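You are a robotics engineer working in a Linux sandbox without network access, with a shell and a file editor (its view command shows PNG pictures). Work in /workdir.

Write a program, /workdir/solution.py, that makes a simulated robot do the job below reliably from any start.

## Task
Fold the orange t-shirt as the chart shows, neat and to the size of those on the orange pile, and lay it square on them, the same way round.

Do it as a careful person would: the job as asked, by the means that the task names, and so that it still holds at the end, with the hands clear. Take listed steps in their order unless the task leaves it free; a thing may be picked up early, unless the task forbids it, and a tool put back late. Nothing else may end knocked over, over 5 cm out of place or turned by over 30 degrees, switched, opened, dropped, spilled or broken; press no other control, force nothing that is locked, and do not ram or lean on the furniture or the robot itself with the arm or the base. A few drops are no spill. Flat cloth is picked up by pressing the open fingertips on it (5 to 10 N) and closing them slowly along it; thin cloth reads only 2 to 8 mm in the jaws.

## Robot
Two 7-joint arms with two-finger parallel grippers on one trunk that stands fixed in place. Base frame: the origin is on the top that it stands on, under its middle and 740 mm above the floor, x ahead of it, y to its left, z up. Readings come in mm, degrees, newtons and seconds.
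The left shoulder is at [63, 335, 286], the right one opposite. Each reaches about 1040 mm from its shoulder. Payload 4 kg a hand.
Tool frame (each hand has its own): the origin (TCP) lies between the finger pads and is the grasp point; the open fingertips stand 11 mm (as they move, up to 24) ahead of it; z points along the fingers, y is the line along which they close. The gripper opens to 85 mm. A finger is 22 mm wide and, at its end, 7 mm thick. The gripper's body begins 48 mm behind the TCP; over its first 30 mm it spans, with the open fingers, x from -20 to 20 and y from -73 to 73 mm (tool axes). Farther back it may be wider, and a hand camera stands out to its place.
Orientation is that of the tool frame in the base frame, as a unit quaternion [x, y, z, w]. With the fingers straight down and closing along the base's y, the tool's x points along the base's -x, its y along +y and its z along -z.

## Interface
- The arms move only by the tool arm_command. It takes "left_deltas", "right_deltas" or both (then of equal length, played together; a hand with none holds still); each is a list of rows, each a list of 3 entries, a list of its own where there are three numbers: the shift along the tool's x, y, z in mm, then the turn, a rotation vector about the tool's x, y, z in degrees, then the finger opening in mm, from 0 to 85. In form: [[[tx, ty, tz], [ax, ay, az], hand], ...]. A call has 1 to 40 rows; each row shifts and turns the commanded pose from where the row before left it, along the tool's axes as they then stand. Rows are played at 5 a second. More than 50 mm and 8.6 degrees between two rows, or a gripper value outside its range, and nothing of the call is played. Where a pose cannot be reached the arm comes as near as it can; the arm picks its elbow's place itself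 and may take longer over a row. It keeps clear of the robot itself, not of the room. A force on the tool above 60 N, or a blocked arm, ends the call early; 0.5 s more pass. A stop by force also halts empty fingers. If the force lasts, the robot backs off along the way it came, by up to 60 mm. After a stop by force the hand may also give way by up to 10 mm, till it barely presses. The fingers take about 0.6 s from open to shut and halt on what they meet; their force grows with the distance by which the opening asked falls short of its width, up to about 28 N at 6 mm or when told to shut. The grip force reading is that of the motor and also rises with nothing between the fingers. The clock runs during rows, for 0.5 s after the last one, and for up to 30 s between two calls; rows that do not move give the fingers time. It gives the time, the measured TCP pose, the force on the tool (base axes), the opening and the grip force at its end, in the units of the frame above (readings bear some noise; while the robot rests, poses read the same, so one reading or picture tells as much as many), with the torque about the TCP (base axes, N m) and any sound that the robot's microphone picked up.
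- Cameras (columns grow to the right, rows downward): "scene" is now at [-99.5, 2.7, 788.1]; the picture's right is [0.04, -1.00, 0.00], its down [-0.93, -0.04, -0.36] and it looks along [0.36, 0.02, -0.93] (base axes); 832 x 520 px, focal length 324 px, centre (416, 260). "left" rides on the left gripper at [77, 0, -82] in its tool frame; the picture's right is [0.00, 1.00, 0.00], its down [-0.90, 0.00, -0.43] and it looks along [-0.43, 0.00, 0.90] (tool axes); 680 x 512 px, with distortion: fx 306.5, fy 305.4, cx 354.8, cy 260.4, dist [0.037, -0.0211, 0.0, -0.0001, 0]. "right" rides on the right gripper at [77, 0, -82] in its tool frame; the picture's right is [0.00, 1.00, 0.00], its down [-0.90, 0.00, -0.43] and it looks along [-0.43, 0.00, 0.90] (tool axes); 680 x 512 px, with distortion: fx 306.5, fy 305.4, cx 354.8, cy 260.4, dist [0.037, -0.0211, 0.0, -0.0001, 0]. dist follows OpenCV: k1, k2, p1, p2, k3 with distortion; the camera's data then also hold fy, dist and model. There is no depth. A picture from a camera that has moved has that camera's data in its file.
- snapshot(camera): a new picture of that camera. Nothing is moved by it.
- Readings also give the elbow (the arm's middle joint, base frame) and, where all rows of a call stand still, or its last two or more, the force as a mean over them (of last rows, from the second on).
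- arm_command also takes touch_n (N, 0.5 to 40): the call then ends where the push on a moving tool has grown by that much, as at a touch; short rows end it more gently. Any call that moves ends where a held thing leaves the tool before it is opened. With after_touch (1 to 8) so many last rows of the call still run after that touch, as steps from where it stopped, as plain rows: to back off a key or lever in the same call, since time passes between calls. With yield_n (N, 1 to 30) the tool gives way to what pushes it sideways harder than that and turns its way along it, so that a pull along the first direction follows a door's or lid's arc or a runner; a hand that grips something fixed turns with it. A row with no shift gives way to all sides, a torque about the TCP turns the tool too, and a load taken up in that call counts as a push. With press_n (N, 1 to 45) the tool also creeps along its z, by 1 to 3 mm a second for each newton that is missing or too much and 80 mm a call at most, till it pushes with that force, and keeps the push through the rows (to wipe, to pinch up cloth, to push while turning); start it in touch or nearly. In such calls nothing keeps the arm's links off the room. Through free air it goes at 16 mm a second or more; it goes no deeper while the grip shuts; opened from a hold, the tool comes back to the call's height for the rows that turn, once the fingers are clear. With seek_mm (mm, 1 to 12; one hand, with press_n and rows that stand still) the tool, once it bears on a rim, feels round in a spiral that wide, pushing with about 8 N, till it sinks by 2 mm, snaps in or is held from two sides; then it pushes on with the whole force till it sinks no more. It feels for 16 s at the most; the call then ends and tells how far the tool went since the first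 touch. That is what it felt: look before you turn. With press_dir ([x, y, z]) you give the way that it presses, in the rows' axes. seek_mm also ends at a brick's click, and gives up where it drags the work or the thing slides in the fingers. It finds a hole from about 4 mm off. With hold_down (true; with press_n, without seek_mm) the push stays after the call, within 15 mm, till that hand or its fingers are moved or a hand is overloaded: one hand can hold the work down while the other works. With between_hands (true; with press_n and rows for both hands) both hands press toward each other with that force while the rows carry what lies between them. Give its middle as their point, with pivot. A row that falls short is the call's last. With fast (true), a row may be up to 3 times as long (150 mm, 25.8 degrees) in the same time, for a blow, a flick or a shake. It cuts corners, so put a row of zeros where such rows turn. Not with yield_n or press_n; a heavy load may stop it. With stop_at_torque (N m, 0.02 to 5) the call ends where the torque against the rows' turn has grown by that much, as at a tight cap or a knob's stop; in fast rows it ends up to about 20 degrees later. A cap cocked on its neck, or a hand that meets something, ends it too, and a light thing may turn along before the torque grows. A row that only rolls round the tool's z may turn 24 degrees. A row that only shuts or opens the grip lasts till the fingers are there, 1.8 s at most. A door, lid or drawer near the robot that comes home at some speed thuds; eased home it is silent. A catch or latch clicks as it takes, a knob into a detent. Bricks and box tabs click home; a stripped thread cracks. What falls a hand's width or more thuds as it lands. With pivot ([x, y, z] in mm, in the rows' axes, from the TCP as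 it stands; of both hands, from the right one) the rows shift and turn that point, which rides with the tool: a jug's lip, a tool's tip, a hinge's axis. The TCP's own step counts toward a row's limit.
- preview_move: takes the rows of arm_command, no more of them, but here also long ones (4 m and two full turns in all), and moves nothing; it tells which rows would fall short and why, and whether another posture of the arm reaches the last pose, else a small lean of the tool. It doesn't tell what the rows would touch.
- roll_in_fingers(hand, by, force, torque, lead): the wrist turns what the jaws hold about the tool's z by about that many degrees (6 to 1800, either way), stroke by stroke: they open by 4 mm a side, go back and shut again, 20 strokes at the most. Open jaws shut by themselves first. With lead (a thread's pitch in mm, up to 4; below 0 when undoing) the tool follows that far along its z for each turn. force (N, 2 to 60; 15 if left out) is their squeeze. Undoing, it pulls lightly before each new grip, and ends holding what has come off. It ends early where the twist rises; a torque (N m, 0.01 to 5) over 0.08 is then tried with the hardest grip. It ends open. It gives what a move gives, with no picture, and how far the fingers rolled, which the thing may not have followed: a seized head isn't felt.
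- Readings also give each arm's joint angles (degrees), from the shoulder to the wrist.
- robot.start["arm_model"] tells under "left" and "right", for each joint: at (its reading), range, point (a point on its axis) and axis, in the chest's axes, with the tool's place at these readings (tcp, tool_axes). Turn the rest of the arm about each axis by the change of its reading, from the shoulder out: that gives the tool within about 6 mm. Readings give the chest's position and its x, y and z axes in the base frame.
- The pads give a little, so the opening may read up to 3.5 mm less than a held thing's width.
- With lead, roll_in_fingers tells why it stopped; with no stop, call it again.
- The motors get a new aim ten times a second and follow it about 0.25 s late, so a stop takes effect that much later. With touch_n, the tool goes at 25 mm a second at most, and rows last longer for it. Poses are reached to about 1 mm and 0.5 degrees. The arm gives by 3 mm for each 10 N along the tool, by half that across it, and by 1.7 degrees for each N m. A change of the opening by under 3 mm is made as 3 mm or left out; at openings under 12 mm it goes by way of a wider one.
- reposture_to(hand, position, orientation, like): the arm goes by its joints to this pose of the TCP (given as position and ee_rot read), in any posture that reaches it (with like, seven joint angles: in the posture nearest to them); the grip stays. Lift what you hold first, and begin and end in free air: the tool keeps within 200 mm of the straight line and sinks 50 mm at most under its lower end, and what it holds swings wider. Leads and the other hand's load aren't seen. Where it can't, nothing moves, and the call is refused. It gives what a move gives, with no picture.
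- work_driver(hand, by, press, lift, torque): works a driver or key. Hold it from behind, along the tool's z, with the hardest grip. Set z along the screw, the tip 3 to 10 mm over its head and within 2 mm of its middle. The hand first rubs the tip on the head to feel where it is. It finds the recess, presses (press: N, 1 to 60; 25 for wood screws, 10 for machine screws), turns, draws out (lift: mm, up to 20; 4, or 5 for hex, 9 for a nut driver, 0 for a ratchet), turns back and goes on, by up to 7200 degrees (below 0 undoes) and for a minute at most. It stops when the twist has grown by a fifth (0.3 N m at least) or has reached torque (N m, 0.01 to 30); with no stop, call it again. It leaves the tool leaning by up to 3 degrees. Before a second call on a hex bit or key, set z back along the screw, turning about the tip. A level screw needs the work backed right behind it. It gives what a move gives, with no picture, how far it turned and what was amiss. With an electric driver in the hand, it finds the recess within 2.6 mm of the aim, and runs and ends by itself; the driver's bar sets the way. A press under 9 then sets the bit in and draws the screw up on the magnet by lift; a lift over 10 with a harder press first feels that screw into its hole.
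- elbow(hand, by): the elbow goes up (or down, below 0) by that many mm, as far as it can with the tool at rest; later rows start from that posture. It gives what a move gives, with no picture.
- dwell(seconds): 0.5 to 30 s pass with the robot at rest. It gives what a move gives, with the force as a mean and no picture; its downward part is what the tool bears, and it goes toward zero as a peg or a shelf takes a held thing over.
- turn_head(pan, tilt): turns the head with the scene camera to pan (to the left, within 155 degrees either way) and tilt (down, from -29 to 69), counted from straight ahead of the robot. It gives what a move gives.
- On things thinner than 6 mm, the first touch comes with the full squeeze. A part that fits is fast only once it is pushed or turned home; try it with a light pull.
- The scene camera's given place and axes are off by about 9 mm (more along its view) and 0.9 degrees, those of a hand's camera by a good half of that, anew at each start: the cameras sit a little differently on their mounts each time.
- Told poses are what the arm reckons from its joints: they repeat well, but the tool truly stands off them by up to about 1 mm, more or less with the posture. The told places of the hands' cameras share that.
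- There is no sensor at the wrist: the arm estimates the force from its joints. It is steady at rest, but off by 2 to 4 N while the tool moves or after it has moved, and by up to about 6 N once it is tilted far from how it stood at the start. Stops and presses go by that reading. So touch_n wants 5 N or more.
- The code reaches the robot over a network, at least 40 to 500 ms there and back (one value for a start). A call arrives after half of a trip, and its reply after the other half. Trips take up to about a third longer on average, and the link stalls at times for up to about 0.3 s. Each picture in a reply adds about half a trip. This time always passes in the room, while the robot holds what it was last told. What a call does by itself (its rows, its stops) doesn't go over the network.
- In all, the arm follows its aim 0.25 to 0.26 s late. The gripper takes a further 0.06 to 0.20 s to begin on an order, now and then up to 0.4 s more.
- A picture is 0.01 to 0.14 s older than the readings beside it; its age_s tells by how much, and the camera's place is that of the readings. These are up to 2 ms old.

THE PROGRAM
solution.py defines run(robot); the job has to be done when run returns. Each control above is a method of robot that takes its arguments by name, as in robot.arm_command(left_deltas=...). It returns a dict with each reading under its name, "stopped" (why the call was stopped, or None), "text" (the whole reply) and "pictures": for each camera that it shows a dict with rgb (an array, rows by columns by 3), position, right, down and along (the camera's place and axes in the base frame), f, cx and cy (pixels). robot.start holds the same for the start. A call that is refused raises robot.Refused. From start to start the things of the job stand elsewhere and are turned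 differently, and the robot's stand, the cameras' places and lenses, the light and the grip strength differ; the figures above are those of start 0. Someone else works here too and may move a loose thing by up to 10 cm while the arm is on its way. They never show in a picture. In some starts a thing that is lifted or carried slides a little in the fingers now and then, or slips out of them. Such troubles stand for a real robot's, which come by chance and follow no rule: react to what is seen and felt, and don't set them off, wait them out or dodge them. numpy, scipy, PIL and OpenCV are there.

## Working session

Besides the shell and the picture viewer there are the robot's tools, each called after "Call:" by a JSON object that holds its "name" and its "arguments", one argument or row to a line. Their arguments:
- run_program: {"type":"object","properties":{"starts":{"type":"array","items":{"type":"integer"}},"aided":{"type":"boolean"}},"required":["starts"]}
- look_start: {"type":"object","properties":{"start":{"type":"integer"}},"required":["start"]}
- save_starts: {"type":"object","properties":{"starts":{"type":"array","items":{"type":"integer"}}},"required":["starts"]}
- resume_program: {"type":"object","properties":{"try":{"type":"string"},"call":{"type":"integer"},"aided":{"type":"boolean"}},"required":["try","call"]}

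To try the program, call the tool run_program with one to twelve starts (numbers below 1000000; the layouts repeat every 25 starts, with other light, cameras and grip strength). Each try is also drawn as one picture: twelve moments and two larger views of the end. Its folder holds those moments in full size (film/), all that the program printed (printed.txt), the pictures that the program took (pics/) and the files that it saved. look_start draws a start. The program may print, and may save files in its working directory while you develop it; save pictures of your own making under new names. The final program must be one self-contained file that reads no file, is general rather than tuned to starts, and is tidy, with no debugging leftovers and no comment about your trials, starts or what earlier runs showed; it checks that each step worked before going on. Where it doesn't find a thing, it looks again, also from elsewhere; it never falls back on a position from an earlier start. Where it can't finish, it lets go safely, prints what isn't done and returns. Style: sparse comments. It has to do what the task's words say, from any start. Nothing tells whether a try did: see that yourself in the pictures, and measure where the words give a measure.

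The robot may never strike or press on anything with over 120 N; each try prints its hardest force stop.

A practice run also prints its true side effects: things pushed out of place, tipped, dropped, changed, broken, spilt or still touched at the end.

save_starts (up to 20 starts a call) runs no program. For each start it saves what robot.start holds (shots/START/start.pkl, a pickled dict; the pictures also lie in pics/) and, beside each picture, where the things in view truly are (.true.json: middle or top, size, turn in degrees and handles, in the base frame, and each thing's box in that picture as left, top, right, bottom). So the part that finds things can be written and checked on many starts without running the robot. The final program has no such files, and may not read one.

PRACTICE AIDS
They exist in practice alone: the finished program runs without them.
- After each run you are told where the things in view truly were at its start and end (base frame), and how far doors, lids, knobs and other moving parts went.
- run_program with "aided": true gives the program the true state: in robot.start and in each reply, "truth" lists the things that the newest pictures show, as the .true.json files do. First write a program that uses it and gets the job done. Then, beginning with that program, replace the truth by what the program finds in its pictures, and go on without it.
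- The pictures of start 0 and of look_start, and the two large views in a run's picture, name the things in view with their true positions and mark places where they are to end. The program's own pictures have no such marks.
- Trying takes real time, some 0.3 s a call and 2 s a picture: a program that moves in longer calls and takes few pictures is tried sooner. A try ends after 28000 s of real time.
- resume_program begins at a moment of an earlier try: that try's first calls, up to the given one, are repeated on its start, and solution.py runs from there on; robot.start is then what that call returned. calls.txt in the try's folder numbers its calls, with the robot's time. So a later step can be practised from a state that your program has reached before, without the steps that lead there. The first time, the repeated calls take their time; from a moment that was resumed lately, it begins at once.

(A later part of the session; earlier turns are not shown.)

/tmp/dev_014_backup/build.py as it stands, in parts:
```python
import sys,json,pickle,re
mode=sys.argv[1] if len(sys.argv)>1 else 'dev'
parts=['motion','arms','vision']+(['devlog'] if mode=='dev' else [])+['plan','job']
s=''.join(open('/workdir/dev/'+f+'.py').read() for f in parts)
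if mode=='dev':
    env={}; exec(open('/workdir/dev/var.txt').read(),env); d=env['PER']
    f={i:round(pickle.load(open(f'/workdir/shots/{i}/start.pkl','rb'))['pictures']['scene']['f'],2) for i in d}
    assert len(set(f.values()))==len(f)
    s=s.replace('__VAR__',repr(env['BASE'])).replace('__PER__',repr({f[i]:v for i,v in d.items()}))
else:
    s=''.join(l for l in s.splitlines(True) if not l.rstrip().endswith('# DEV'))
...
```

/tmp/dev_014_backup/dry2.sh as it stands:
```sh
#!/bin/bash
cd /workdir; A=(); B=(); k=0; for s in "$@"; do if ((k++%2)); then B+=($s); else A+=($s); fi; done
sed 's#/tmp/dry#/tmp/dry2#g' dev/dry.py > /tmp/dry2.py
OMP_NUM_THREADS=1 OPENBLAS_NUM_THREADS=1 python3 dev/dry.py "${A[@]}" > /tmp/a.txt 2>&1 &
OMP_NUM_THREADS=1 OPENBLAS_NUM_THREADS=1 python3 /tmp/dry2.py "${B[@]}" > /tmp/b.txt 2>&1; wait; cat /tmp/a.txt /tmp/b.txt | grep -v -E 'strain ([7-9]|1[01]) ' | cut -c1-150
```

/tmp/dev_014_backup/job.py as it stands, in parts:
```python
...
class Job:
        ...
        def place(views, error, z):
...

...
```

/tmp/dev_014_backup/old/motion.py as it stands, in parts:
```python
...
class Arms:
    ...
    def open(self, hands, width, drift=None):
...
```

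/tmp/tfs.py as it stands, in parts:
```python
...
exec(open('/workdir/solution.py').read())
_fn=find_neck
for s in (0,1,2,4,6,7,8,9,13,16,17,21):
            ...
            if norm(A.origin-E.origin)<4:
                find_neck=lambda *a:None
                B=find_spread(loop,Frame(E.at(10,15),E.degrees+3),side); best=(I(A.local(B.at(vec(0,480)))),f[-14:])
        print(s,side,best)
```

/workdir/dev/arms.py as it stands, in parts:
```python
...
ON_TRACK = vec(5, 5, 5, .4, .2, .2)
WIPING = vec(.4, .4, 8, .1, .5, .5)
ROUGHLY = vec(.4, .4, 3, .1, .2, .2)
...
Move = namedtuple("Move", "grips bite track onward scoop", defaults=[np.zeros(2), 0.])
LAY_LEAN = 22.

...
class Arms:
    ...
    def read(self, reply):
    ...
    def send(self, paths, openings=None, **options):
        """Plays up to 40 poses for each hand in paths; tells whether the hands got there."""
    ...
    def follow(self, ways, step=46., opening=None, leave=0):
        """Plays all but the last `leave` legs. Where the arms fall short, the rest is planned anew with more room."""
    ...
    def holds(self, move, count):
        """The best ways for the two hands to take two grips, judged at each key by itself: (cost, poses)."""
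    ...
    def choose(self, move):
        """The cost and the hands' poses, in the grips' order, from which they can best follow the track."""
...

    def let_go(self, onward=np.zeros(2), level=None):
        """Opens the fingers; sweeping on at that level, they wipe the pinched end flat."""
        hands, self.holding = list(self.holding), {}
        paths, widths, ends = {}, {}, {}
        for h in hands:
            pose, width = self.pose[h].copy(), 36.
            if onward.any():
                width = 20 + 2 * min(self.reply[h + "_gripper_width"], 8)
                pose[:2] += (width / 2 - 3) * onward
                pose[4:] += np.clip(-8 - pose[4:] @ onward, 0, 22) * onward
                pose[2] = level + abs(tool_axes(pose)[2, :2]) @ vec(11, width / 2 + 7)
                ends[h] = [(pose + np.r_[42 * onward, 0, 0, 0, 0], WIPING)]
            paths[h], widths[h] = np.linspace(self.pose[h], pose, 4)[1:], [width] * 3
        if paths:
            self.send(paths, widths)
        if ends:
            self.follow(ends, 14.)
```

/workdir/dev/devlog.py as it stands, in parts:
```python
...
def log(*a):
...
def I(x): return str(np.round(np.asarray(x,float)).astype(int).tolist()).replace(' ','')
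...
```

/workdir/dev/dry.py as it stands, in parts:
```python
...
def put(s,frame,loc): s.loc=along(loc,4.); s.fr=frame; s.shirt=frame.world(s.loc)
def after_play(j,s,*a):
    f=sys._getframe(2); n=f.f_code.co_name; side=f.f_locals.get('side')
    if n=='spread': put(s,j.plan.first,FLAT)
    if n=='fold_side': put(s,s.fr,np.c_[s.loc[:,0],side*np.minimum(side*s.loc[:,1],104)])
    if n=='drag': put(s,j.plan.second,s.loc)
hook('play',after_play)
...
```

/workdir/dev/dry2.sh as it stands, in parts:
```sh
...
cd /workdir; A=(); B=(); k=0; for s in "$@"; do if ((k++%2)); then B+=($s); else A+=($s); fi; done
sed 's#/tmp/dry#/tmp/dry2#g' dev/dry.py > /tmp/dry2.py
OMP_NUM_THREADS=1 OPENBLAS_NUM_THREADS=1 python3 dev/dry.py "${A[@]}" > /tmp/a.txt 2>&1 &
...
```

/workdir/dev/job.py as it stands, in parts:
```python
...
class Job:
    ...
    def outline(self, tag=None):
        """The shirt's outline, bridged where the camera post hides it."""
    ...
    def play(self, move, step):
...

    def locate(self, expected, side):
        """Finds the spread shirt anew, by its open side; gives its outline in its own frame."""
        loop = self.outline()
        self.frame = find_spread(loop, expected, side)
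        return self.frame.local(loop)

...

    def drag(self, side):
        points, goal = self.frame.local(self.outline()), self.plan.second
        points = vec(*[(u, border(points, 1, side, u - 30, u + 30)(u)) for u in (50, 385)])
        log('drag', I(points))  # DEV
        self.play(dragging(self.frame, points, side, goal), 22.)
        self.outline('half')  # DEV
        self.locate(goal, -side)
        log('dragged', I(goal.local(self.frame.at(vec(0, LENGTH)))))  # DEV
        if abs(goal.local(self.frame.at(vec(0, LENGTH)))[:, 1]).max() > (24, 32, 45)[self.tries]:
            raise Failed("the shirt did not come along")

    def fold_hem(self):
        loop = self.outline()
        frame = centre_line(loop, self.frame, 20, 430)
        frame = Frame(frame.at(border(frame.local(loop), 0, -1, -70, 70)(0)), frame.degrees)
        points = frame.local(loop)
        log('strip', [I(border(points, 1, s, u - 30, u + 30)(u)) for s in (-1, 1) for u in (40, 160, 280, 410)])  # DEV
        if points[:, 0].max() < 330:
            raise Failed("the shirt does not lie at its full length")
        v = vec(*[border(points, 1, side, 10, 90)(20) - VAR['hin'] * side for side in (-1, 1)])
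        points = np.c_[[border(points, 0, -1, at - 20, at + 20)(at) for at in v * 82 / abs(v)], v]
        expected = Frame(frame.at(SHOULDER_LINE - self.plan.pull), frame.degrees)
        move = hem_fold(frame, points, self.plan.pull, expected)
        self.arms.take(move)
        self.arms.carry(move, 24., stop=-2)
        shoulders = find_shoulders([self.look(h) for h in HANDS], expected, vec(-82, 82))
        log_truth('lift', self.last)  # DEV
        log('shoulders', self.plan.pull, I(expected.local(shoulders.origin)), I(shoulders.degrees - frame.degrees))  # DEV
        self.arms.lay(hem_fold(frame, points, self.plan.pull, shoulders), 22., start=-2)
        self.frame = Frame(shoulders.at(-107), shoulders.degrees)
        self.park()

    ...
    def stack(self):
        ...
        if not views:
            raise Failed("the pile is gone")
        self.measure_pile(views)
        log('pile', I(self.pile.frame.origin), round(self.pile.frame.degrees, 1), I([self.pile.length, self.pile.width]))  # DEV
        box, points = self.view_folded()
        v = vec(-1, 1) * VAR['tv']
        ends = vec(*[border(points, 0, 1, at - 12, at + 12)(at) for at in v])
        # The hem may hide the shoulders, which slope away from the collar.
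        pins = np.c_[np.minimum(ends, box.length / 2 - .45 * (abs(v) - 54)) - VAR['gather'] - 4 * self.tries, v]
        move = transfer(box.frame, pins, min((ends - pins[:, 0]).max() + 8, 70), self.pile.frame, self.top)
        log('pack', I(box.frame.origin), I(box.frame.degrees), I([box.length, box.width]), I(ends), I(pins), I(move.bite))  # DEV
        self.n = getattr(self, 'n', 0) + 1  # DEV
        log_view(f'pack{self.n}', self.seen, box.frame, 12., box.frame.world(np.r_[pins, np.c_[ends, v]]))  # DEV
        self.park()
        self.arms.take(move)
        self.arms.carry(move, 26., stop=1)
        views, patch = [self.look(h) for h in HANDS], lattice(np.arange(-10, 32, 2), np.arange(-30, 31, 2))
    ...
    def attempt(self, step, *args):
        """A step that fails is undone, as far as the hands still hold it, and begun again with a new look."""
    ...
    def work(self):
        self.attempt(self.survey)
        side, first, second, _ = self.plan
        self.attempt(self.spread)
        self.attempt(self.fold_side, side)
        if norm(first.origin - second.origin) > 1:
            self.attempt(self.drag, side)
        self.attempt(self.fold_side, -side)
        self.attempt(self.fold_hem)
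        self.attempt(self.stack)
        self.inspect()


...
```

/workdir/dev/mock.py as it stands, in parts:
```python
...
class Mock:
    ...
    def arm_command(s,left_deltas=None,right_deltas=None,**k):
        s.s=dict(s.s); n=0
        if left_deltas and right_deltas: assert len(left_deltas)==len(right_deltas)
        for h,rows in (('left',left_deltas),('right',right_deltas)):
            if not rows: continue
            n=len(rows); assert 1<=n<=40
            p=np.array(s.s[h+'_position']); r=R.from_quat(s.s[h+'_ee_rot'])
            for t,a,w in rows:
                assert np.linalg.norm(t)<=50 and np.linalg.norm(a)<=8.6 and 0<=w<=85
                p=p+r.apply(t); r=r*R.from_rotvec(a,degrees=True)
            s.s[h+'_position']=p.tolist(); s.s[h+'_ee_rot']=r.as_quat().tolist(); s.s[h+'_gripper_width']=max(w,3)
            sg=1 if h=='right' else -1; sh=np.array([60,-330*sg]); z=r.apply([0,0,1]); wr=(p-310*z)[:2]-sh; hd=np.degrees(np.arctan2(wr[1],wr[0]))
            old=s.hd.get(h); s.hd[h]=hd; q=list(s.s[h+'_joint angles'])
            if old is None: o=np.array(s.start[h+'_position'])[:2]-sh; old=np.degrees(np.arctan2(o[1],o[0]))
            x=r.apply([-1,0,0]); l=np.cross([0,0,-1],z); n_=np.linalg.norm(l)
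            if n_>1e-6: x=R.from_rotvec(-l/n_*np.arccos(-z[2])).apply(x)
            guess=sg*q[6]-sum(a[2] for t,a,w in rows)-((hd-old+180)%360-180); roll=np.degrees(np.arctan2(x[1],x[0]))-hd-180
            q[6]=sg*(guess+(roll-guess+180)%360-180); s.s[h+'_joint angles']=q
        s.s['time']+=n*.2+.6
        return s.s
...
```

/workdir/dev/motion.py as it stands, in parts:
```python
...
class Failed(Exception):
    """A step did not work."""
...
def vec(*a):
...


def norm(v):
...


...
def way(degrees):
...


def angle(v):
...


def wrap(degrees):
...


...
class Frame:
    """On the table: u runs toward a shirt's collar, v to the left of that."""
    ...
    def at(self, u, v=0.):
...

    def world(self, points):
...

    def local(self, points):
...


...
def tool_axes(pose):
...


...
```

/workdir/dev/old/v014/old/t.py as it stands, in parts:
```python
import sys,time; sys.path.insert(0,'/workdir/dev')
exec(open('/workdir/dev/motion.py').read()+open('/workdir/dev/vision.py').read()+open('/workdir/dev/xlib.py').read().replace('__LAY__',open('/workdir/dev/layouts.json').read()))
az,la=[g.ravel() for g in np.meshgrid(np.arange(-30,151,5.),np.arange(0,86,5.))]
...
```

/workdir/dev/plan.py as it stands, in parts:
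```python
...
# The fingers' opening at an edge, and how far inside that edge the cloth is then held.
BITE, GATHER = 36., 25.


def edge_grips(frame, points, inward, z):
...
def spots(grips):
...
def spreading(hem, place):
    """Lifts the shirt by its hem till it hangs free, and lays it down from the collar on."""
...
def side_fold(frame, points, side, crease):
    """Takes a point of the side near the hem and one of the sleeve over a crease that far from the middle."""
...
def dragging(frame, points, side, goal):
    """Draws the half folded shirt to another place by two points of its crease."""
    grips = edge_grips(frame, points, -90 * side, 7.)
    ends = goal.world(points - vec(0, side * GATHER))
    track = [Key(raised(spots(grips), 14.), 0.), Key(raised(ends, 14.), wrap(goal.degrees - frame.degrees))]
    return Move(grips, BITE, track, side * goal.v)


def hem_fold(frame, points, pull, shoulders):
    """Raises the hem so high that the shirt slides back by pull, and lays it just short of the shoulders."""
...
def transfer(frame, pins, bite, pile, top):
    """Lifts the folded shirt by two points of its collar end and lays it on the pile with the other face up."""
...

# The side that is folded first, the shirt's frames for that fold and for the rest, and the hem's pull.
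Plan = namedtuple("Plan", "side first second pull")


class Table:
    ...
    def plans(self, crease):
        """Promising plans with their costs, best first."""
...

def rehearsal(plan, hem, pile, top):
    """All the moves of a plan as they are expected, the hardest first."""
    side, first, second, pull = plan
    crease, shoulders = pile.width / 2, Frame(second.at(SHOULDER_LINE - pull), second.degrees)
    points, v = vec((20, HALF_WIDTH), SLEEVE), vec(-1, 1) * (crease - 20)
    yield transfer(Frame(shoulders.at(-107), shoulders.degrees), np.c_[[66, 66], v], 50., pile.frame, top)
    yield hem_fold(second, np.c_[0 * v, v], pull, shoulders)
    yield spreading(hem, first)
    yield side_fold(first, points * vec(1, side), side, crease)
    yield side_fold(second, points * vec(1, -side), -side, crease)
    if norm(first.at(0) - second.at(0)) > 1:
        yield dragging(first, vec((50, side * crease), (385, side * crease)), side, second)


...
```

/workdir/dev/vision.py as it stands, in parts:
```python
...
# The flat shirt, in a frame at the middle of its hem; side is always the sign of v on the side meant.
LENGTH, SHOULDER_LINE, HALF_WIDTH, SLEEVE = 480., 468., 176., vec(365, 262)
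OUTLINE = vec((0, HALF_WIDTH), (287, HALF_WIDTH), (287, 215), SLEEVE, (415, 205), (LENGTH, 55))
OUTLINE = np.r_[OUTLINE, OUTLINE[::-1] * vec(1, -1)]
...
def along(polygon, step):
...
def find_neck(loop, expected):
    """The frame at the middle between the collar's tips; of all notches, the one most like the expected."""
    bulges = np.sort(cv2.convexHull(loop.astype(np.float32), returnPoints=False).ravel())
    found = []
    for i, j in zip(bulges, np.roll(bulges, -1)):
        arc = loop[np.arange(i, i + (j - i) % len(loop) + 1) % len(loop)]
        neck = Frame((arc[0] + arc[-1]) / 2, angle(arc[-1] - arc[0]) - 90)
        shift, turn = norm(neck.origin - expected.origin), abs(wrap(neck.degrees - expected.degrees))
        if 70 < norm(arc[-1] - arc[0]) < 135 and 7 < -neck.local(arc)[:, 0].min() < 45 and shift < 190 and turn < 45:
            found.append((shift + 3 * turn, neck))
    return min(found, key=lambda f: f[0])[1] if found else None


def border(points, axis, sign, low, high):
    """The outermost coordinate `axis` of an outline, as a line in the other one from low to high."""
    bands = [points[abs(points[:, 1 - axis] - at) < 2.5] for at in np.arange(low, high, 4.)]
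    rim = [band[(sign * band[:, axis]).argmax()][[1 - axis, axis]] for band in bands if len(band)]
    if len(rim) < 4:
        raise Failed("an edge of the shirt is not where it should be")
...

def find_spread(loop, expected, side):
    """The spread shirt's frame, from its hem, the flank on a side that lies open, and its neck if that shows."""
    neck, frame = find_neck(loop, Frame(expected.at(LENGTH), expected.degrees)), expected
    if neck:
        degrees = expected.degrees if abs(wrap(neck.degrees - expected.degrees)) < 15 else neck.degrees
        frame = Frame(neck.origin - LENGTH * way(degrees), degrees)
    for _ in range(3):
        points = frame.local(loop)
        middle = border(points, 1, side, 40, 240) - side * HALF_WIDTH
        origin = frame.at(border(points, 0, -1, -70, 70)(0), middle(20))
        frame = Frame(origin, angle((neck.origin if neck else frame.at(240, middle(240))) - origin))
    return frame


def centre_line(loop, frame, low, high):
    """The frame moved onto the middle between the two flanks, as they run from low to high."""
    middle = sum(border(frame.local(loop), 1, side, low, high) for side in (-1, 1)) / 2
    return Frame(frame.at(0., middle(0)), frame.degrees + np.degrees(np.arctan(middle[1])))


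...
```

```bash
cd /workdir && python3 - <<'E'
f='/workdir/dev/vision.py'; s=open(f).read()
i=s.index('def find_spread'); j=s.index('def centre_line')
s=s[:i]+'''def find_spread(loop, expected, side):
    """The spread shirt's frame, from its neck, its hem and the flank on a side that lies open."""
    neck = find_neck(loop, Frame(expected.at(LENGTH), expected.degrees))
    degrees = expected.degrees if abs(wrap(neck.degrees - expected.degrees)) < 15 else neck.degrees
    frame = Frame(neck.origin - LENGTH * way(degrees), degrees)
    for _ in range(3):
        points = frame.local(loop)
        origin = frame.at(border(points, 0, -1, -70, 70)(0), border(points, 1, side, 40, 240)(20) - side * HALF_WIDTH)
        frame = Frame(origin, angle(neck.origin - origin))
    return frame


'''+s[j:]
a='''            found.append((shift + 3 * turn, neck))
    return min(found, key=lambda f: f[0])[1] if found else None
'''
assert a in s
s=s.replace(a,'''            found.append((shift + 3 * turn, neck))
    if found:
        return min(found, key=lambda f: f[0])[1]
    # With one tip bent over, the other one still stands out.
    u, v = max(expected.local(loop), key=lambda point: point[0] - .1 * abs(point[1]))
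    if abs(u) > 70 or abs(abs(v) - COLLAR_TIP) > 40:
        raise Failed("the shirt's collar is not to be seen")
    return Frame(expected.at(u, v - np.sign(v) * COLLAR_TIP), expected.degrees)
''')
s=s.replace("LENGTH, SHOULDER_LINE, HALF_WIDTH, SLEEVE = 480., 468., 176., vec(365, 262)","LENGTH, SHOULDER_LINE, HALF_WIDTH, COLLAR_TIP, SLEEVE = 480., 468., 176., 54., vec(365, 262)").replace("(415, 205), (LENGTH, 55))","(415, 205), (LENGTH, COLLAR_TIP))")
open(f,'w').write(s)
f='/workdir/dev/job.py'; s=open(f).read()
s=s.replace("(abs(v) - 54)","(abs(v) - COLLAR_TIP)"); open(f,'w').write(s)
f='/tmp/tfs.py'; s=open(f).read()
s=s.replace("_fn=find_neck","_fn=find_neck; import inspect; src=open('/workdir/dev/vision.py').read(); src=src[src.index('def find_neck'):src.index('def border')].replace('if found:','if 0:'); exec(src); _f2=find_neck").replace("find_neck=lambda *a:None","find_neck=_f2").replace("B=find_spread(loop,Frame(E.at(10,15),E.degrees+3),side)","B=find_spread(loop,Frame(E.at(10,5),E.degrees+2),side)")
open(f,'w').write(s)
E
python3 dev/build.py && cd /tmp && python3 /tmp/tfs.py | tr '\n' ';'; cd /workdir; time bash dev/dry2.sh 0 2 9 6 4 5 11 3 14 19 20 23
```

```text
0 1 ('[[0,-1],[480,1]]', '064_scene.json');0 -1 ('[[0,0],[480,2]]', '106_scene.json');1 1 ('[[0,0],[480,4]]', '053_scene.json');1 -1 ('[[0,0],[480,4]]', '091_scene.json');2 1 ('[[0,0],[480,1]]', '076_scene.json');2 -1 ('[[0,0],[480,3]]', '121_scene.json');4 1 ('[[0,0],[480,2]]', '054_scene.json');4 -1 ('[[0,0],[480,0]]', '099_scene.json');6 -1 ('[[0,0],[480,1]]', '057_scene.json');6 1 ('[[0,0],[480,2]]', '100_scene.json');7 -1 ('[[0,0],[480,2]]', '056_scene.json');7 1 ('[[0,0],[480,1]]', '103_scene.json');8 1 ('[[0,0],[480,4]]', '047_scene.json');8 -1 ('[[0,0],[480,4]]', '085_scene.json');9 -1 ('[[0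,-7],[466,108]]', '113_scene.json');9 1 ('[[0,0],[480,3]]', '096_scene.json');13 1 ('[[0,-1],[480,2]]', '056_scene.json');13 -1 ('[[0,0],[480,4]]', '100_scene.json');16 1 None;16 -1 None;17 -1 ('[[0,0],[480,2]]', '062_scene.json');17 1 ('[[0,0],[480,3]]', '101_scene.json');21 1 ('[[0,0],[480,3]]', '056_scene.json');21 -1 ('[[0,0],[480,3]]', '097_scene.json');===== 0 50.7 s sim 285
   plan strain 12 row 1/4 L near at [227,209,17,100,-8,-1,207,-165,17,280,-8,-1]
   plan strain 20 row 1/4 L near at [33,112,27,201,9,1,199,144,27,190,1,-8]
RETRY stack a layer of the shirt stayed on the table
RETRY stack a layer of the shirt stayed on the table
   plan strain 96 row 1/4 R near at [80,-626,75,108,-21,-52,13,-481,61,108,8,4]
plan 1 [210,70] 100 [140,50] 100 120.0 1 1375 BEST
===== 9 76.3 s sim 281
   plan strain 143 row 1/4 L near at [138,238,18,100,-11,8,285,-106,17,290,-8,-1]
   plan strain 140 row 1/4 L near at [-5,210,12,104,7,9,82,-136,11,280,-7,-7]
RETRY stack a layer of the shirt stayed on the table
RETRY stack a layer of the shirt stayed on the table
   plan strain 13 row 2/2 R near at [244,-63,18,194,-31,9,80,-106,17,204,-25,6]
plan -1 [220,20] 280 [140,40] 284 75.0 27 2147 BEST
===== 4 76.2 s sim 289
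   plan strain 21 row 25/25 R roll at [308,-62,54,175,0,0,275,-337,56,342,-8,2]
   plan strain 22 row 2/2 R roll at [308,-62,5,175,0,0,275,-337,7,342,-8,2]
   plan strain 119 row 1/4 R near at [292,102,17,76,-8,2,123,-232,19,256,-12,-11]
   plan strain 21 row 47/47 L ball/cap (7, 8) at [17,-213,56,-24,7,6,167,-250,61,166,-29,16]
   plan strain 18 row 1/2 L ball/cap (7, 8) at [17,-213,32,-24,7,6,167,-250,37,166,-29,16]
   plan strain 18 row 1/4 L near at [93,88,28,-24,-9,-3,243,52,28,166,-7,-6]
RETRY stack a layer of the shirt stayed on the table
RETRY stack a layer of the shirt stayed on the table
plan 1 [220,-20] 76 [150,-10] 76 120.0 28 1267 BEST
===== 11 78.9 s sim 288
   plan strain 13 row 1/4 L near at [227,209,17,100,-8,-1,207,-164,17,280,-8,-1]
   plan strain 64 row 1/4 L near at [80,160,18,106,6,10,248,-152,18,284,10,-7]
   plan strain 24 row 7/8 L near at [44,80,47,13,16,-7,208,121,47,194,3,-20]
RETRY stack a layer of the shirt stayed on the table
RETRY stack a layer of the shirt stayed on the table
   plan strain 56 row 1/4 R near at [104,-636,74,118,-17,-53,9,-501,60,118,7,3]
plan 1 [210,70] 100 [150,50] 104 120.0 1 1234 BEST
===== 14 74.4 s sim 280
   plan strain 16 row 26/26 R roll at [269,-18,54,178,0,0,248,-293,56,345,-12,3]
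   plan strain 18 row 2/2 R roll at [269,-18,5,178,0,0,248,-293,7,345,-12,3]
   plan strain 134 row 1/4 R near at [272,129,17,84,-8,1,152,-225,18,264,-10,-5]
   plan strain 15 row 1/4 L near at [89,92,28,-22,-11,-3,238,68,27,170,-6,-7]
RETRY stack a layer of the shirt stayed on the table
RETRY stack a layer of the shirt stayed on the table
   plan strain 18 row 1/4 pair (9, 16) at [112,-473,63,87,-11,-19,130,-647,60,97,8,1]
plan 1 [220,0] 84 [150,0] 80 120.0 28 1553 BEST
===== 20 113.8 s sim 287
   plan strain 15 row 1/4 R near at [73,168,19,105,5,14,243,-150,16,104,4,0]
   plan strain 20 row 1/4 L near at [28,105,28,207,10,-1,191,150,27,184,2,-8]
   plan strain 47 row 19/19 L roll at [45,119,69,204,47,3,201,157,61,194,4,-16]
   plan strain 53 row 2/2 L roll at [45,119,20,204,47,3,201,157,12,194,4,-16]
   plan strain 45 row 1/7 L roll at [52,90,24,203,40,2,208,128,17,194,4,-15]
RETRY stack a layer of the shirt stayed on the table
   plan strain 13 row 1/4 L near at [46,114,23,200,15,1,202,152,21,194,2,-8]
   plan strain 47 row 18/18 L roll at [46,118,69,204,47,3,201,155,61,194,4,-16]
   plan strain 52 row 2/2 L roll at [46,118,20,204,47,3,201,155,12,194,4,-16]
   plan strain 45 row 1/7 L roll at [53,87,24,203,40,2,209,124,17,194,4,-15]
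RETRY stack a layer of the shirt stayed on the table
   plan strain 20 row 1/4 L near at [47,110,23,199,15,0,203,148,21,194,2,-8]
   plan strain 46 row 19/19 L roll at [46,116,70,204,47,3,202,153,62,194,4,-16]
   plan strain 52 row 2/2 L roll at [46,116,21,204,47,3,202,153,13,194,4,-16]
   plan strain 45 row 1/7 L roll at [54,83,24,204,40,1,210,120,17,194,4,-15]
plan 1 [210,70] 100 [140,50] 104 120.0 1 2732 BEST
===== 2 73.9 s sim 277
   plan strain 13 row 25/25 R roll at [341,-70,54,170,0,0,292,-340,55,338,-4,1]
   plan strain 14 row 2/2 R roll at [341,-70,5,170,0,0,292,-340,6,338,-4,1]
   plan strain 91 row 1/4 R near at [102,157,12,245,5,18,-7,-179,12,252,7,-7]
   plan strain 25 row 1/4 R near at [152,93,16,250,6,-1,120,-252,22,252,-1,-28]
   plan strain 15 row 2/2 L post at [4,-213,7,-18,6,6,151,-260,13,162,-32,19]
   plan strain 20 row 1/4 L near at [114,126,26,-1,-8,2,262,78,27,162,-3,-7]
RETRY stack a layer of the shirt stayed on the table
RETRY stack a layer of the shirt stayed on the table
   plan strain 22 row 1/4 pair (9, 16) at [129,-465,63,93,-8,-17,166,-636,61,103,8,1]
plan 1 [220,-40] 72 [150,-20] 72 75.0 24 854 BEST
===== 6 59.8 s sim 268
   plan strain 52 row 1/4 L near at [-15,101,15,124,21,-17,178,-186,12,124,-1,-12]
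   plan strain 26 row 1/4 pair (14, 11) at [255,-149,16,124,5,-1,98,213,19,128,1,14]
   plan strain 14 row 24/24 pair (4, 4) at [316,-75,66,34,-32,-2,179,-170,63,224,-17,6]
   plan strain 14 row 2/2 pair (4, 4) at [316,-75,17,34,-32,-2,179,-170,14,224,-17,6]
RETRY stack a layer of the shirt stayed on the table
RETRY stack a layer of the shirt stayed on the table
plan -1 [240,50] 308 [180,-10] 304 75.0 0 1686 BEST
===== 5 241.0 s sim 335
   plan strain 20 row 33/33 R ball/cap (1, 0) at [160,-17,56,24,-11,-5,63,244,57,396,13,10]
   plan strain 20 row 2/2 R ball/cap (1, 0) at [160,-17,7,24,-11,-5,63,244,8,396,13,10]
   plan strain 38 row 22/69 pair (12, 8) at [352,-47,490,24,0,-50,232,270,490,396,30,10]
   plan strain 16 row 21/21 R ball/cap (5, 8) at [403,267,54,108,0,0,427,-78,59,108,-9,27]
   plan strain 34 row 1/4 L near at [121,174,19,108,4,13,308,-117,17,109,7,4]
   plan strain 22 row 44/44 R ball/cap (5, 8) at [276,-151,58,16,9,11,426,-73,59,36,8,16]
   plan strain 18 row 1/2 R ball/cap (8, 8) at [276,-151,33,16,9,11,426,-73,34,36,8,16]
   plan strain 14 row 17/22 R ball/cap (0, 9) at [206,-8,198,16,20,0,356,70,198,36,10,80]
   plan strain 12 row 1/4 L near at [118,168,30,16,30,11,275,235,38,36,10,40]
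   plan strain 57 row 38/38 L roll at [116,173,69,206,46,5,260,243,61,206,7,-14]
   plan strain 67 row 2/2 L roll at [116,173,20,206,47,5,260,243,12,206,7,-14]
   plan strain 49 row 1/5 L roll at [130,143,29,206,39,6,274,213,23,206,8,-13]
RETRY stack a layer of the shirt stayed on the table
   plan strain 57 row 47/47 L roll at [117,171,69,206,47,5,261,241,62,206,7,-14]
   plan strain 66 row 2/2 L roll at [117,171,20,206,47,5,261,241,13,206,7,-14]
   plan strain 48 row 1/5 L roll at [132,140,29,206,39,6,276,210,23,206,8,-13]
RETRY stack a layer of the shirt stayed on the table
   plan strain 15 row 1/4 L near at [120,164,23,199,25,12,264,234,21,206,3,-7]
   plan strain 56 row 20/20 L roll at [118,169,70,206,46,5,262,239,62,206,7,-14]
   plan strain 66 row 2/2 L roll at [118,169,21,206,47,5,262,239,13,206,7,-14]
   plan strain 50 row 1/6 L roll at [133,137,27,206,40,6,277,207,20,206,8,-13]
   plan strain 46 row 9/51 pair (6, 8) at [182,35,219,205,22,10,327,106,219,205,27,26]
   plan strain 15 row 1/4 pair (1, 3) at [201,456,72,279,37,-24,211,626,70,283,-24,72]
plan -1 [200,70] 108 [240,90] 116 75.0 24 29349 BEST
===== 3 20.6 s sim 250
   plan strain 13 row 1/4 R near at [57,-41,16,129,-11,27,268,-312,14,128,-4,17]
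   plan strain 25 row 1/4 R near at [259,-18,28,218,1,-9,138,-113,28,218,9,-3]
RETRY stack a layer of the shirt stayed on the table
RETRY stack a layer of the shirt stayed on the table
plan 1 [300,-20] 132 [230,-100] 128 165.0 5 2357 BEST
===== 19 78.8 s sim 284
   plan strain 26 row 15/15 R roll at [-23,226,59,108,-9,27,12,-146,56,118,6,-11]
   plan strain 27 row 2/2 R roll at [-23,226,10,108,-9,27,12,-146,7,118,6,-11]
   plan strain 12 row 1/15 R roll at [-19,227,14,108,-10,27,22,-142,26,118,2,-10]
   plan strain 107 row 1/4 L near at [-27,198,11,112,6,7,104,-125,10,114,3,-6]
   plan strain 14 row 1/4 L ball/cap (0, 0) at [95,276,22,112,-18,38,176,-48,17,292,8,2]
   plan strain 17 row 31/31 R post at [124,292,63,192,-41,-17,-25,231,56,382,3,-7]
   plan strain 23 row 2/2 R post at [124,292,14,192,-41,-17,-25,231,7,382,3,-7]
RETRY stack a layer of the shirt stayed on the table
RETRY stack a layer of the shirt stayed on the table
plan -1 [210,60] 288 [140,50] 292 75.0 24 1573 BEST
===== 23 49.9 s sim 280
   plan strain 28 row 1/4 pair (14, 11) at [247,-135,16,124,4,1,95,220,19,130,1,15]
RETRY stack a layer of the shirt stayed on the table
RETRY stack a layer of the shirt stayed on the table
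plan -1 [240,50] 308 [180,0] 304 165.0 2 1223 BEST
real	8m44.377s
user	15m41.013s
sys	0m35.853s
```

```bash
cd /workdir && python3 - <<'E'
def edit(f,*pairs):
    s=open(f).read()
    for a,b in pairs:
        assert s.count(a)==1,(f,a,s.count(a)); s=s.replace(a,b)
    open(f,'w').write(s)
s=open('dev/arms.py').read(); i=s.index("    def let_go(")
s=s[:i]+'''    def let_go(self, onward=np.zeros(2), level=None):
        """Opens the fingers; sweeping on at that level, the hinder one wipes the pinched end flat."""
        hands, self.holding = list(self.holding), {}
        if hands and not onward.any():
            self.send({h: np.tile(self.pose[h], (2, 1)) for h in hands}, {h: [36.] * 2 for h in hands})
        elif hands:
            width = 20 + 2 * min(max(self.reply[h + "_gripper_width"] for h in hands), 8)
            starts = {h: self.pose[h] + np.r_[(width / 2 - 3) * onward, 0, 0, 0, 0] for h in hands}
            for pose in starts.values():
                axes = tool_axes(pose)
                dip = (width / 2 + 7) * axes[2, 1] * np.sign(axes[:2, 1] @ onward)
                pose[2] = level + 11 * abs(axes[2, 0]) + max(dip, -dip - 10)
            self.follow({h: [(starts[h], WIPING)] for h in hands}, 9., dict.fromkeys(hands, width))
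            self.follow({h: [(starts[h] + np.r_[42 * onward, 0, 0, 0, 0], WIPING)] for h in hands}, 14.)
'''
s=s.replace("LAY_LEAN = 22.","LAY_LEAN = 15.").replace("WIPING = vec(.4, .4, 8, .1, .5, .5)","WIPING = vec(.7, .7, 8, .2, .4, .4)")
open('dev/arms.py','w').write(s)

s=open('dev/plan.py').read(); i=s.index("def rehearsal(")
s=s[:i].rstrip()+'''

    def roomier(self, side, frame, crease):
        """A place farther from the trunk to which the strip can be drawn by the crease on that side."""
        rim = along(vec((0, crease), (LENGTH, crease), (LENGTH, -crease), (0, -crease)), 40.)
        wishes = (1, self.inside, 30), (1, self.free, 5), (.3, self.seen, 15), (.002, self.trunk, 200)

        def cost(place):
            return sum(k * ((least - self.read(field, place.world(rim))).clip(0) ** 2).sum() for k, field, least in wishes)

        ends = [frame.at(vec(0, LENGTH), side * vec(a, b)) for a, b in product(range(20, 141, 15), repeat=2) if abs(a - b) < 80]
        return min((Frame(hem, angle(neck - hem)) for hem, neck in ends), key=cost)


def rehearsal(plan, hem, pile, top):
    """All the moves of a plan as they are expected, the hardest first."""
    side, first, second, third, pull = plan
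    crease, shoulders = pile.width / 2, Frame(third.at(SHOULDER_LINE - pull), third.degrees)
    points, v = vec((20, HALF_WIDTH), SLEEVE), vec(-1, 1) * (crease - 20)
    yield transfer(Frame(shoulders.at(-107), shoulders.degrees), np.c_[[66, 66], v], 50., pile.frame, top)
    yield hem_fold(third, np.c_[0 * v, v], pull, shoulders)
    yield spreading(hem, first)
    for start, goal, s in ((first, second, side), (second, third, -side)):
        yield side_fold(start, points * vec(1, s), s, crease)
        if apart(start, goal):
            yield dragging(start, np.c_[DRAG_POINTS, [s * crease] * 2], s, goal)


def best_plan(table, arms, hem, pile, top):
    """Rehearses whichever plan looks best so far, roughly at first, until one stays best to its end."""
    known, queue, crease = {}, [], pile.width / 2 + 3

    def effort(move, rough):
        key = rough, spots(move.grips).tobytes(), move.track[-1].points.tobytes()
        if key not in known:
            known[key] = (arms.holds(move._replace(track=move.track[::-2]), 1)[0] if rough else arms.choose(move))[0]
        return known[key]

    def efforts(plan):
        moves = list(rehearsal(plan, hem, pile, top))
        yield from (effort(move, True) for move in moves)
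        yield from (max(effort(move, False) - effort(move, True) - 100, 0) for move in moves[:3:2])

    for cost, side, first, second in table.plans(crease):
        for (third, extra), pull in product(((second, 0), (table.roomier(-side, second, crease), 100)), (75., 120., 165.)):
            plan = Plan(side, first, second, third, pull)
            heappush(queue, (cost + extra + .3 * pull, len(queue), plan, efforts(plan)))
    while queue:
        cost, rank, plan, rest = heappop(queue)
        more = next(rest, None)
        if more is None:
            log('plan', plan.side, *[I(np.r_[f.at(240), f.degrees]) for f in plan[1:4]], plan.pull, rank, I(cost), 'BEST')  # DEV
            return plan
        heappush(queue, (cost + .3 * more, rank, plan, rest))
    raise Failed("there is no room to fold the shirt")
'''
open('dev/plan.py','w').write(s)
edit('dev/plan.py',
('''# The side that is folded first, the shirt's frames for that fold and for the rest, and the hem's pull.
Plan = namedtuple("Plan", "side first second pull")
''','''# The side that is folded first, the shirt's frames for the three folds, and how far the hem's fold pulls it.
Plan = namedtuple("Plan", "side first second third pull")


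def apart(a, b):
    return norm(a.origin - b.origin) > 1
'''),
("BITE, GATHER = 36., 25.\n","BITE, GATHER = 36., 25.\nDRAG_POINTS = vec(50, 385)\n"),
('"""Draws the half folded shirt to another place by two points of its crease."""','"""Draws the shirt to another place by two points of the crease on that side."""'),
)
edit('dev/vision.py',
('''def centre_line(loop, frame, low, high):
    """The frame moved onto the middle between the two flanks, as they run from low to high."""
    middle = sum(border(frame.local(loop), 1, side, low, high) for side in (-1, 1)) / 2
    return Frame(frame.at(0., middle(0)), frame.degrees + np.degrees(np.arctan(middle[1])))
''','''def find_strip(loop, expected):
    """The frame of the shirt with both sides folded in."""
    middle = sum(border(expected.local(loop), 1, side, 20, 430) for side in (-1, 1)) / 2
    frame = Frame(expected.at(0., middle(0)), expected.degrees + np.degrees(np.arctan(middle[1])))
    return Frame(frame.at(border(frame.local(loop), 0, -1, -70, 70)(0)), frame.degrees)
'''))
s=open('dev/job.py').read()
i=s.index("    def drag(self"); j=s.index("        log('strip'")
s=s[:i]+'''    def drag(self, side, goal, open_side):
        points = self.frame.local(self.outline())
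        points = vec(*[(u, border(points, 1, side, u - 30, u + 30)(u)) for u in DRAG_POINTS])
        log('drag', I(points))  # DEV
        self.play(dragging(self.frame, points, side, goal), 22.)
        self.outline('half' if open_side else 'moved')  # DEV
        self.locate(goal, open_side)
        log('dragged', I(goal.local(self.frame.at(vec(0, LENGTH)))))  # DEV
        if (-side * goal.local(self.frame.at(vec(0, LENGTH)))[:, 1]).max() > (24, 32, 45)[self.tries]:
            raise Failed("the shirt did not come along")

    def fold_hem(self):
        points = self.locate(self.frame, 0)
        frame = self.frame
'''+s[j:]
open('dev/job.py','w').write(s)
edit('dev/job.py',
('''"""Finds the spread shirt anew, by its open side; gives its outline in its own frame."""''','''"""Finds the shirt anew, with that side open or (0) none; gives its outline in its own frame."""'''),
("find_spread(loop, expected, side)\n","find_spread(loop, expected, side) if side else find_strip(loop, expected)\n"),
("side, first, second, _ = self.plan","side, first, second, third, _ = self.plan"),
('''        if norm(first.origin - second.origin) > 1:
            self.attempt(self.drag, side)
        self.attempt(self.fold_side, -side)
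''','''        if apart(first, second):
            self.attempt(self.drag, side, second, -side)
        self.attempt(self.fold_side, -side)
        if apart(second, third):
            self.attempt(self.drag, -side, third, 0)
'''))
edit('dev/mock.py',("max(w,3)","max(w,5.5)"))
edit('dev/dry.py',("put(s,j.plan.second,s.loc)","put(s,f.f_locals['goal'],s.loc)"))
E
python3 dev/build.py; time bash dev/dry2.sh 0 2 9 6 4 5 11 3 14 19 20 23
```

```text
===== 0 42.2 s sim 220
plan 1 [210,70,100] [140,50,100] [226,62,91] 165.0 5 1200 BEST
===== 9 30.9 s sim 220
plan 1 [210,70,100] [150,40,100] [236,52,91] 165.0 5 943 BEST
===== 4 54.1 s sim 204

plan 1 [210,70,100] [210,70,100] [289,82,93] 165.0 5 732 BEST
===== 11 79.7 s sim 221

plan 1 [220,60,92] [150,30,96] [244,38,89] 165.0 17 986 BEST
===== 14 57.6 s sim 220
   plan strain 16 row 26/26 R roll at [269,-18,54,178,0,0,248,-293,56,345,-12,3]
   plan strain 18 row 2/2 R roll at [269,-18,5,178,0,0,248,-293,7,345,-12,3]
plan 1 [220,60,92] [150,30,96] [244,38,89] 165.0 23 870 BEST
===== 20 29.3 s sim 219

plan 1 [210,70,100] [140,50,104] [225,68,95] 165.0 5 1106 BEST
===== 2 54.4 s sim 199

plan 1 [210,70,100] [210,70,100] [296,82,91] 165.0 5 559 BEST
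===== 6 44.0 s sim 219
   plan strain 20 row 1/4 R near at [359,15,34,43,-31,-8,249,-84,33,233,-3,22]
plan -1 [240,50,308] [180,-10,304] [238,33,-47] 75.0 3 1484 BEST
===== 5 204.4 s sim 249
   plan strain 20 row 33/33 R ball/cap (1, 0) at [160,-17,56,24,-11,-5,63,244,57,396,13,10]
   plan strain 20 row 2/2 R ball/cap (1, 0) at [160,-17,7,24,-11,-5,63,244,8,396,13,10]
   plan strain 38 row 22/69 pair (12, 8) at [352,-47,490,24,0,-50,232,270,490,396,30,10]
   plan strain 16 row 21/21 R ball/cap (5, 8) at [403,267,54,108,0,0,427,-78,59,108,-9,27]
   plan strain 195 row 1/19 R roll at [292,289,50,116,-13,-7,431,-17,55,109,25,21]
   plan strain 17 row 27/27 R ball/cap (5, 8) at [252,-162,56,16,2,9,408,-82,58,36,5,14]
   plan strain 17 row 1/2 R ball/cap (8, 8) at [252,-162,32,16,2,9,408,-82,33,36,5,14]
   plan strain 48 row 25/25 L roll at [234,230,69,26,-33,-34,99,167,63,216,19,-6]
   plan strain 53 row 2/2 L roll at [235,230,20,26,-33,-34,99,167,14,216,19,-6]
   plan strain 34 row 1/5 L roll at [249,200,30,28,-31,-27,114,137,26,216,19,-5]
   plan strain 38 row 40/43 R ball/cap (0, 1) at [45,544,286,97,-15,0,69,393,288,271,-52,16]
   plan strain 38 row 2/19 R ball/cap (3, 1) at [-20,568,246,96,-19,6,14,420,247,269,-47,10]
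plan -1 [200,70,108] [240,90,116] [222,81,116] 75.0 51 27158 BEST
===== 3 24.2 s sim 186
plan 1 [300,-20,132] [230,-100,128] [230,-100,128] 165.0 8 2357 BEST
===== 19 44.6 s sim 219
plan 1 [210,70,100] [150,40,100] [251,55,91] 165.0 5 734 BEST
===== 23 55.1 s sim 218
   plan strain 13 row 1/4 R near at [359,26,35,43,-31,-7,249,-74,33,233,-3,22]
plan -1 [240,50,308] [180,0,304] [238,43,-47] 75.0 3 1125 BEST
real	7m7.071s
user	11m30.514s
sys	0m20.859s
```

```bash
cd /workdir; ls; ls dev; wc -l solution.py dev/*.py; cat dev/var.txt
```

```text
__pycache__
dev
pics
runs
shots
solution.py
start0
arms.py
build.py
crease.py
devlog.py
dry.py
dry2.sh
exp.py
fin.py
fitcol.py
fk.py
foot.py
grid.py
job.py
layouts.json
loc.py
mkexp.sh
mock.py
mont.py
motion.py
old
orth.py
plan.py
probe.py
refus.py
sides.py
sweep.py
tplan.py
util.py
var.txt
vision.py
  1401 solution.py
   375 dev/arms.py
    13 dev/build.py
    18 dev/crease.py
    61 dev/devlog.py
    53 dev/dry.py
    53 dev/exp.py
    13 dev/fin.py
    19 dev/fitcol.py
    23 dev/fk.py
    37 dev/foot.py
    18 dev/grid.py
   321 dev/job.py
    14 dev/loc.py
    33 dev/mock.py
    11 dev/mont.py
   167 dev/motion.py
    14 dev/orth.py
   214 dev/plan.py
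    33 dev/probe.py
    13 dev/refus.py
    19 dev/sides.py
    18 dev/sweep.py
    28 dev/tplan.py
    21 dev/util.py
   263 dev/vision.py
  3253 total
BASE=dict(hem=-16,k=(33,32),gather=42,ts=16.,tv=84,hs=(8.,30),hin=20,hz=30,taut=1.04,lay=((218,190),(123,125),(38,60),(-4,22)))
PER={}
```

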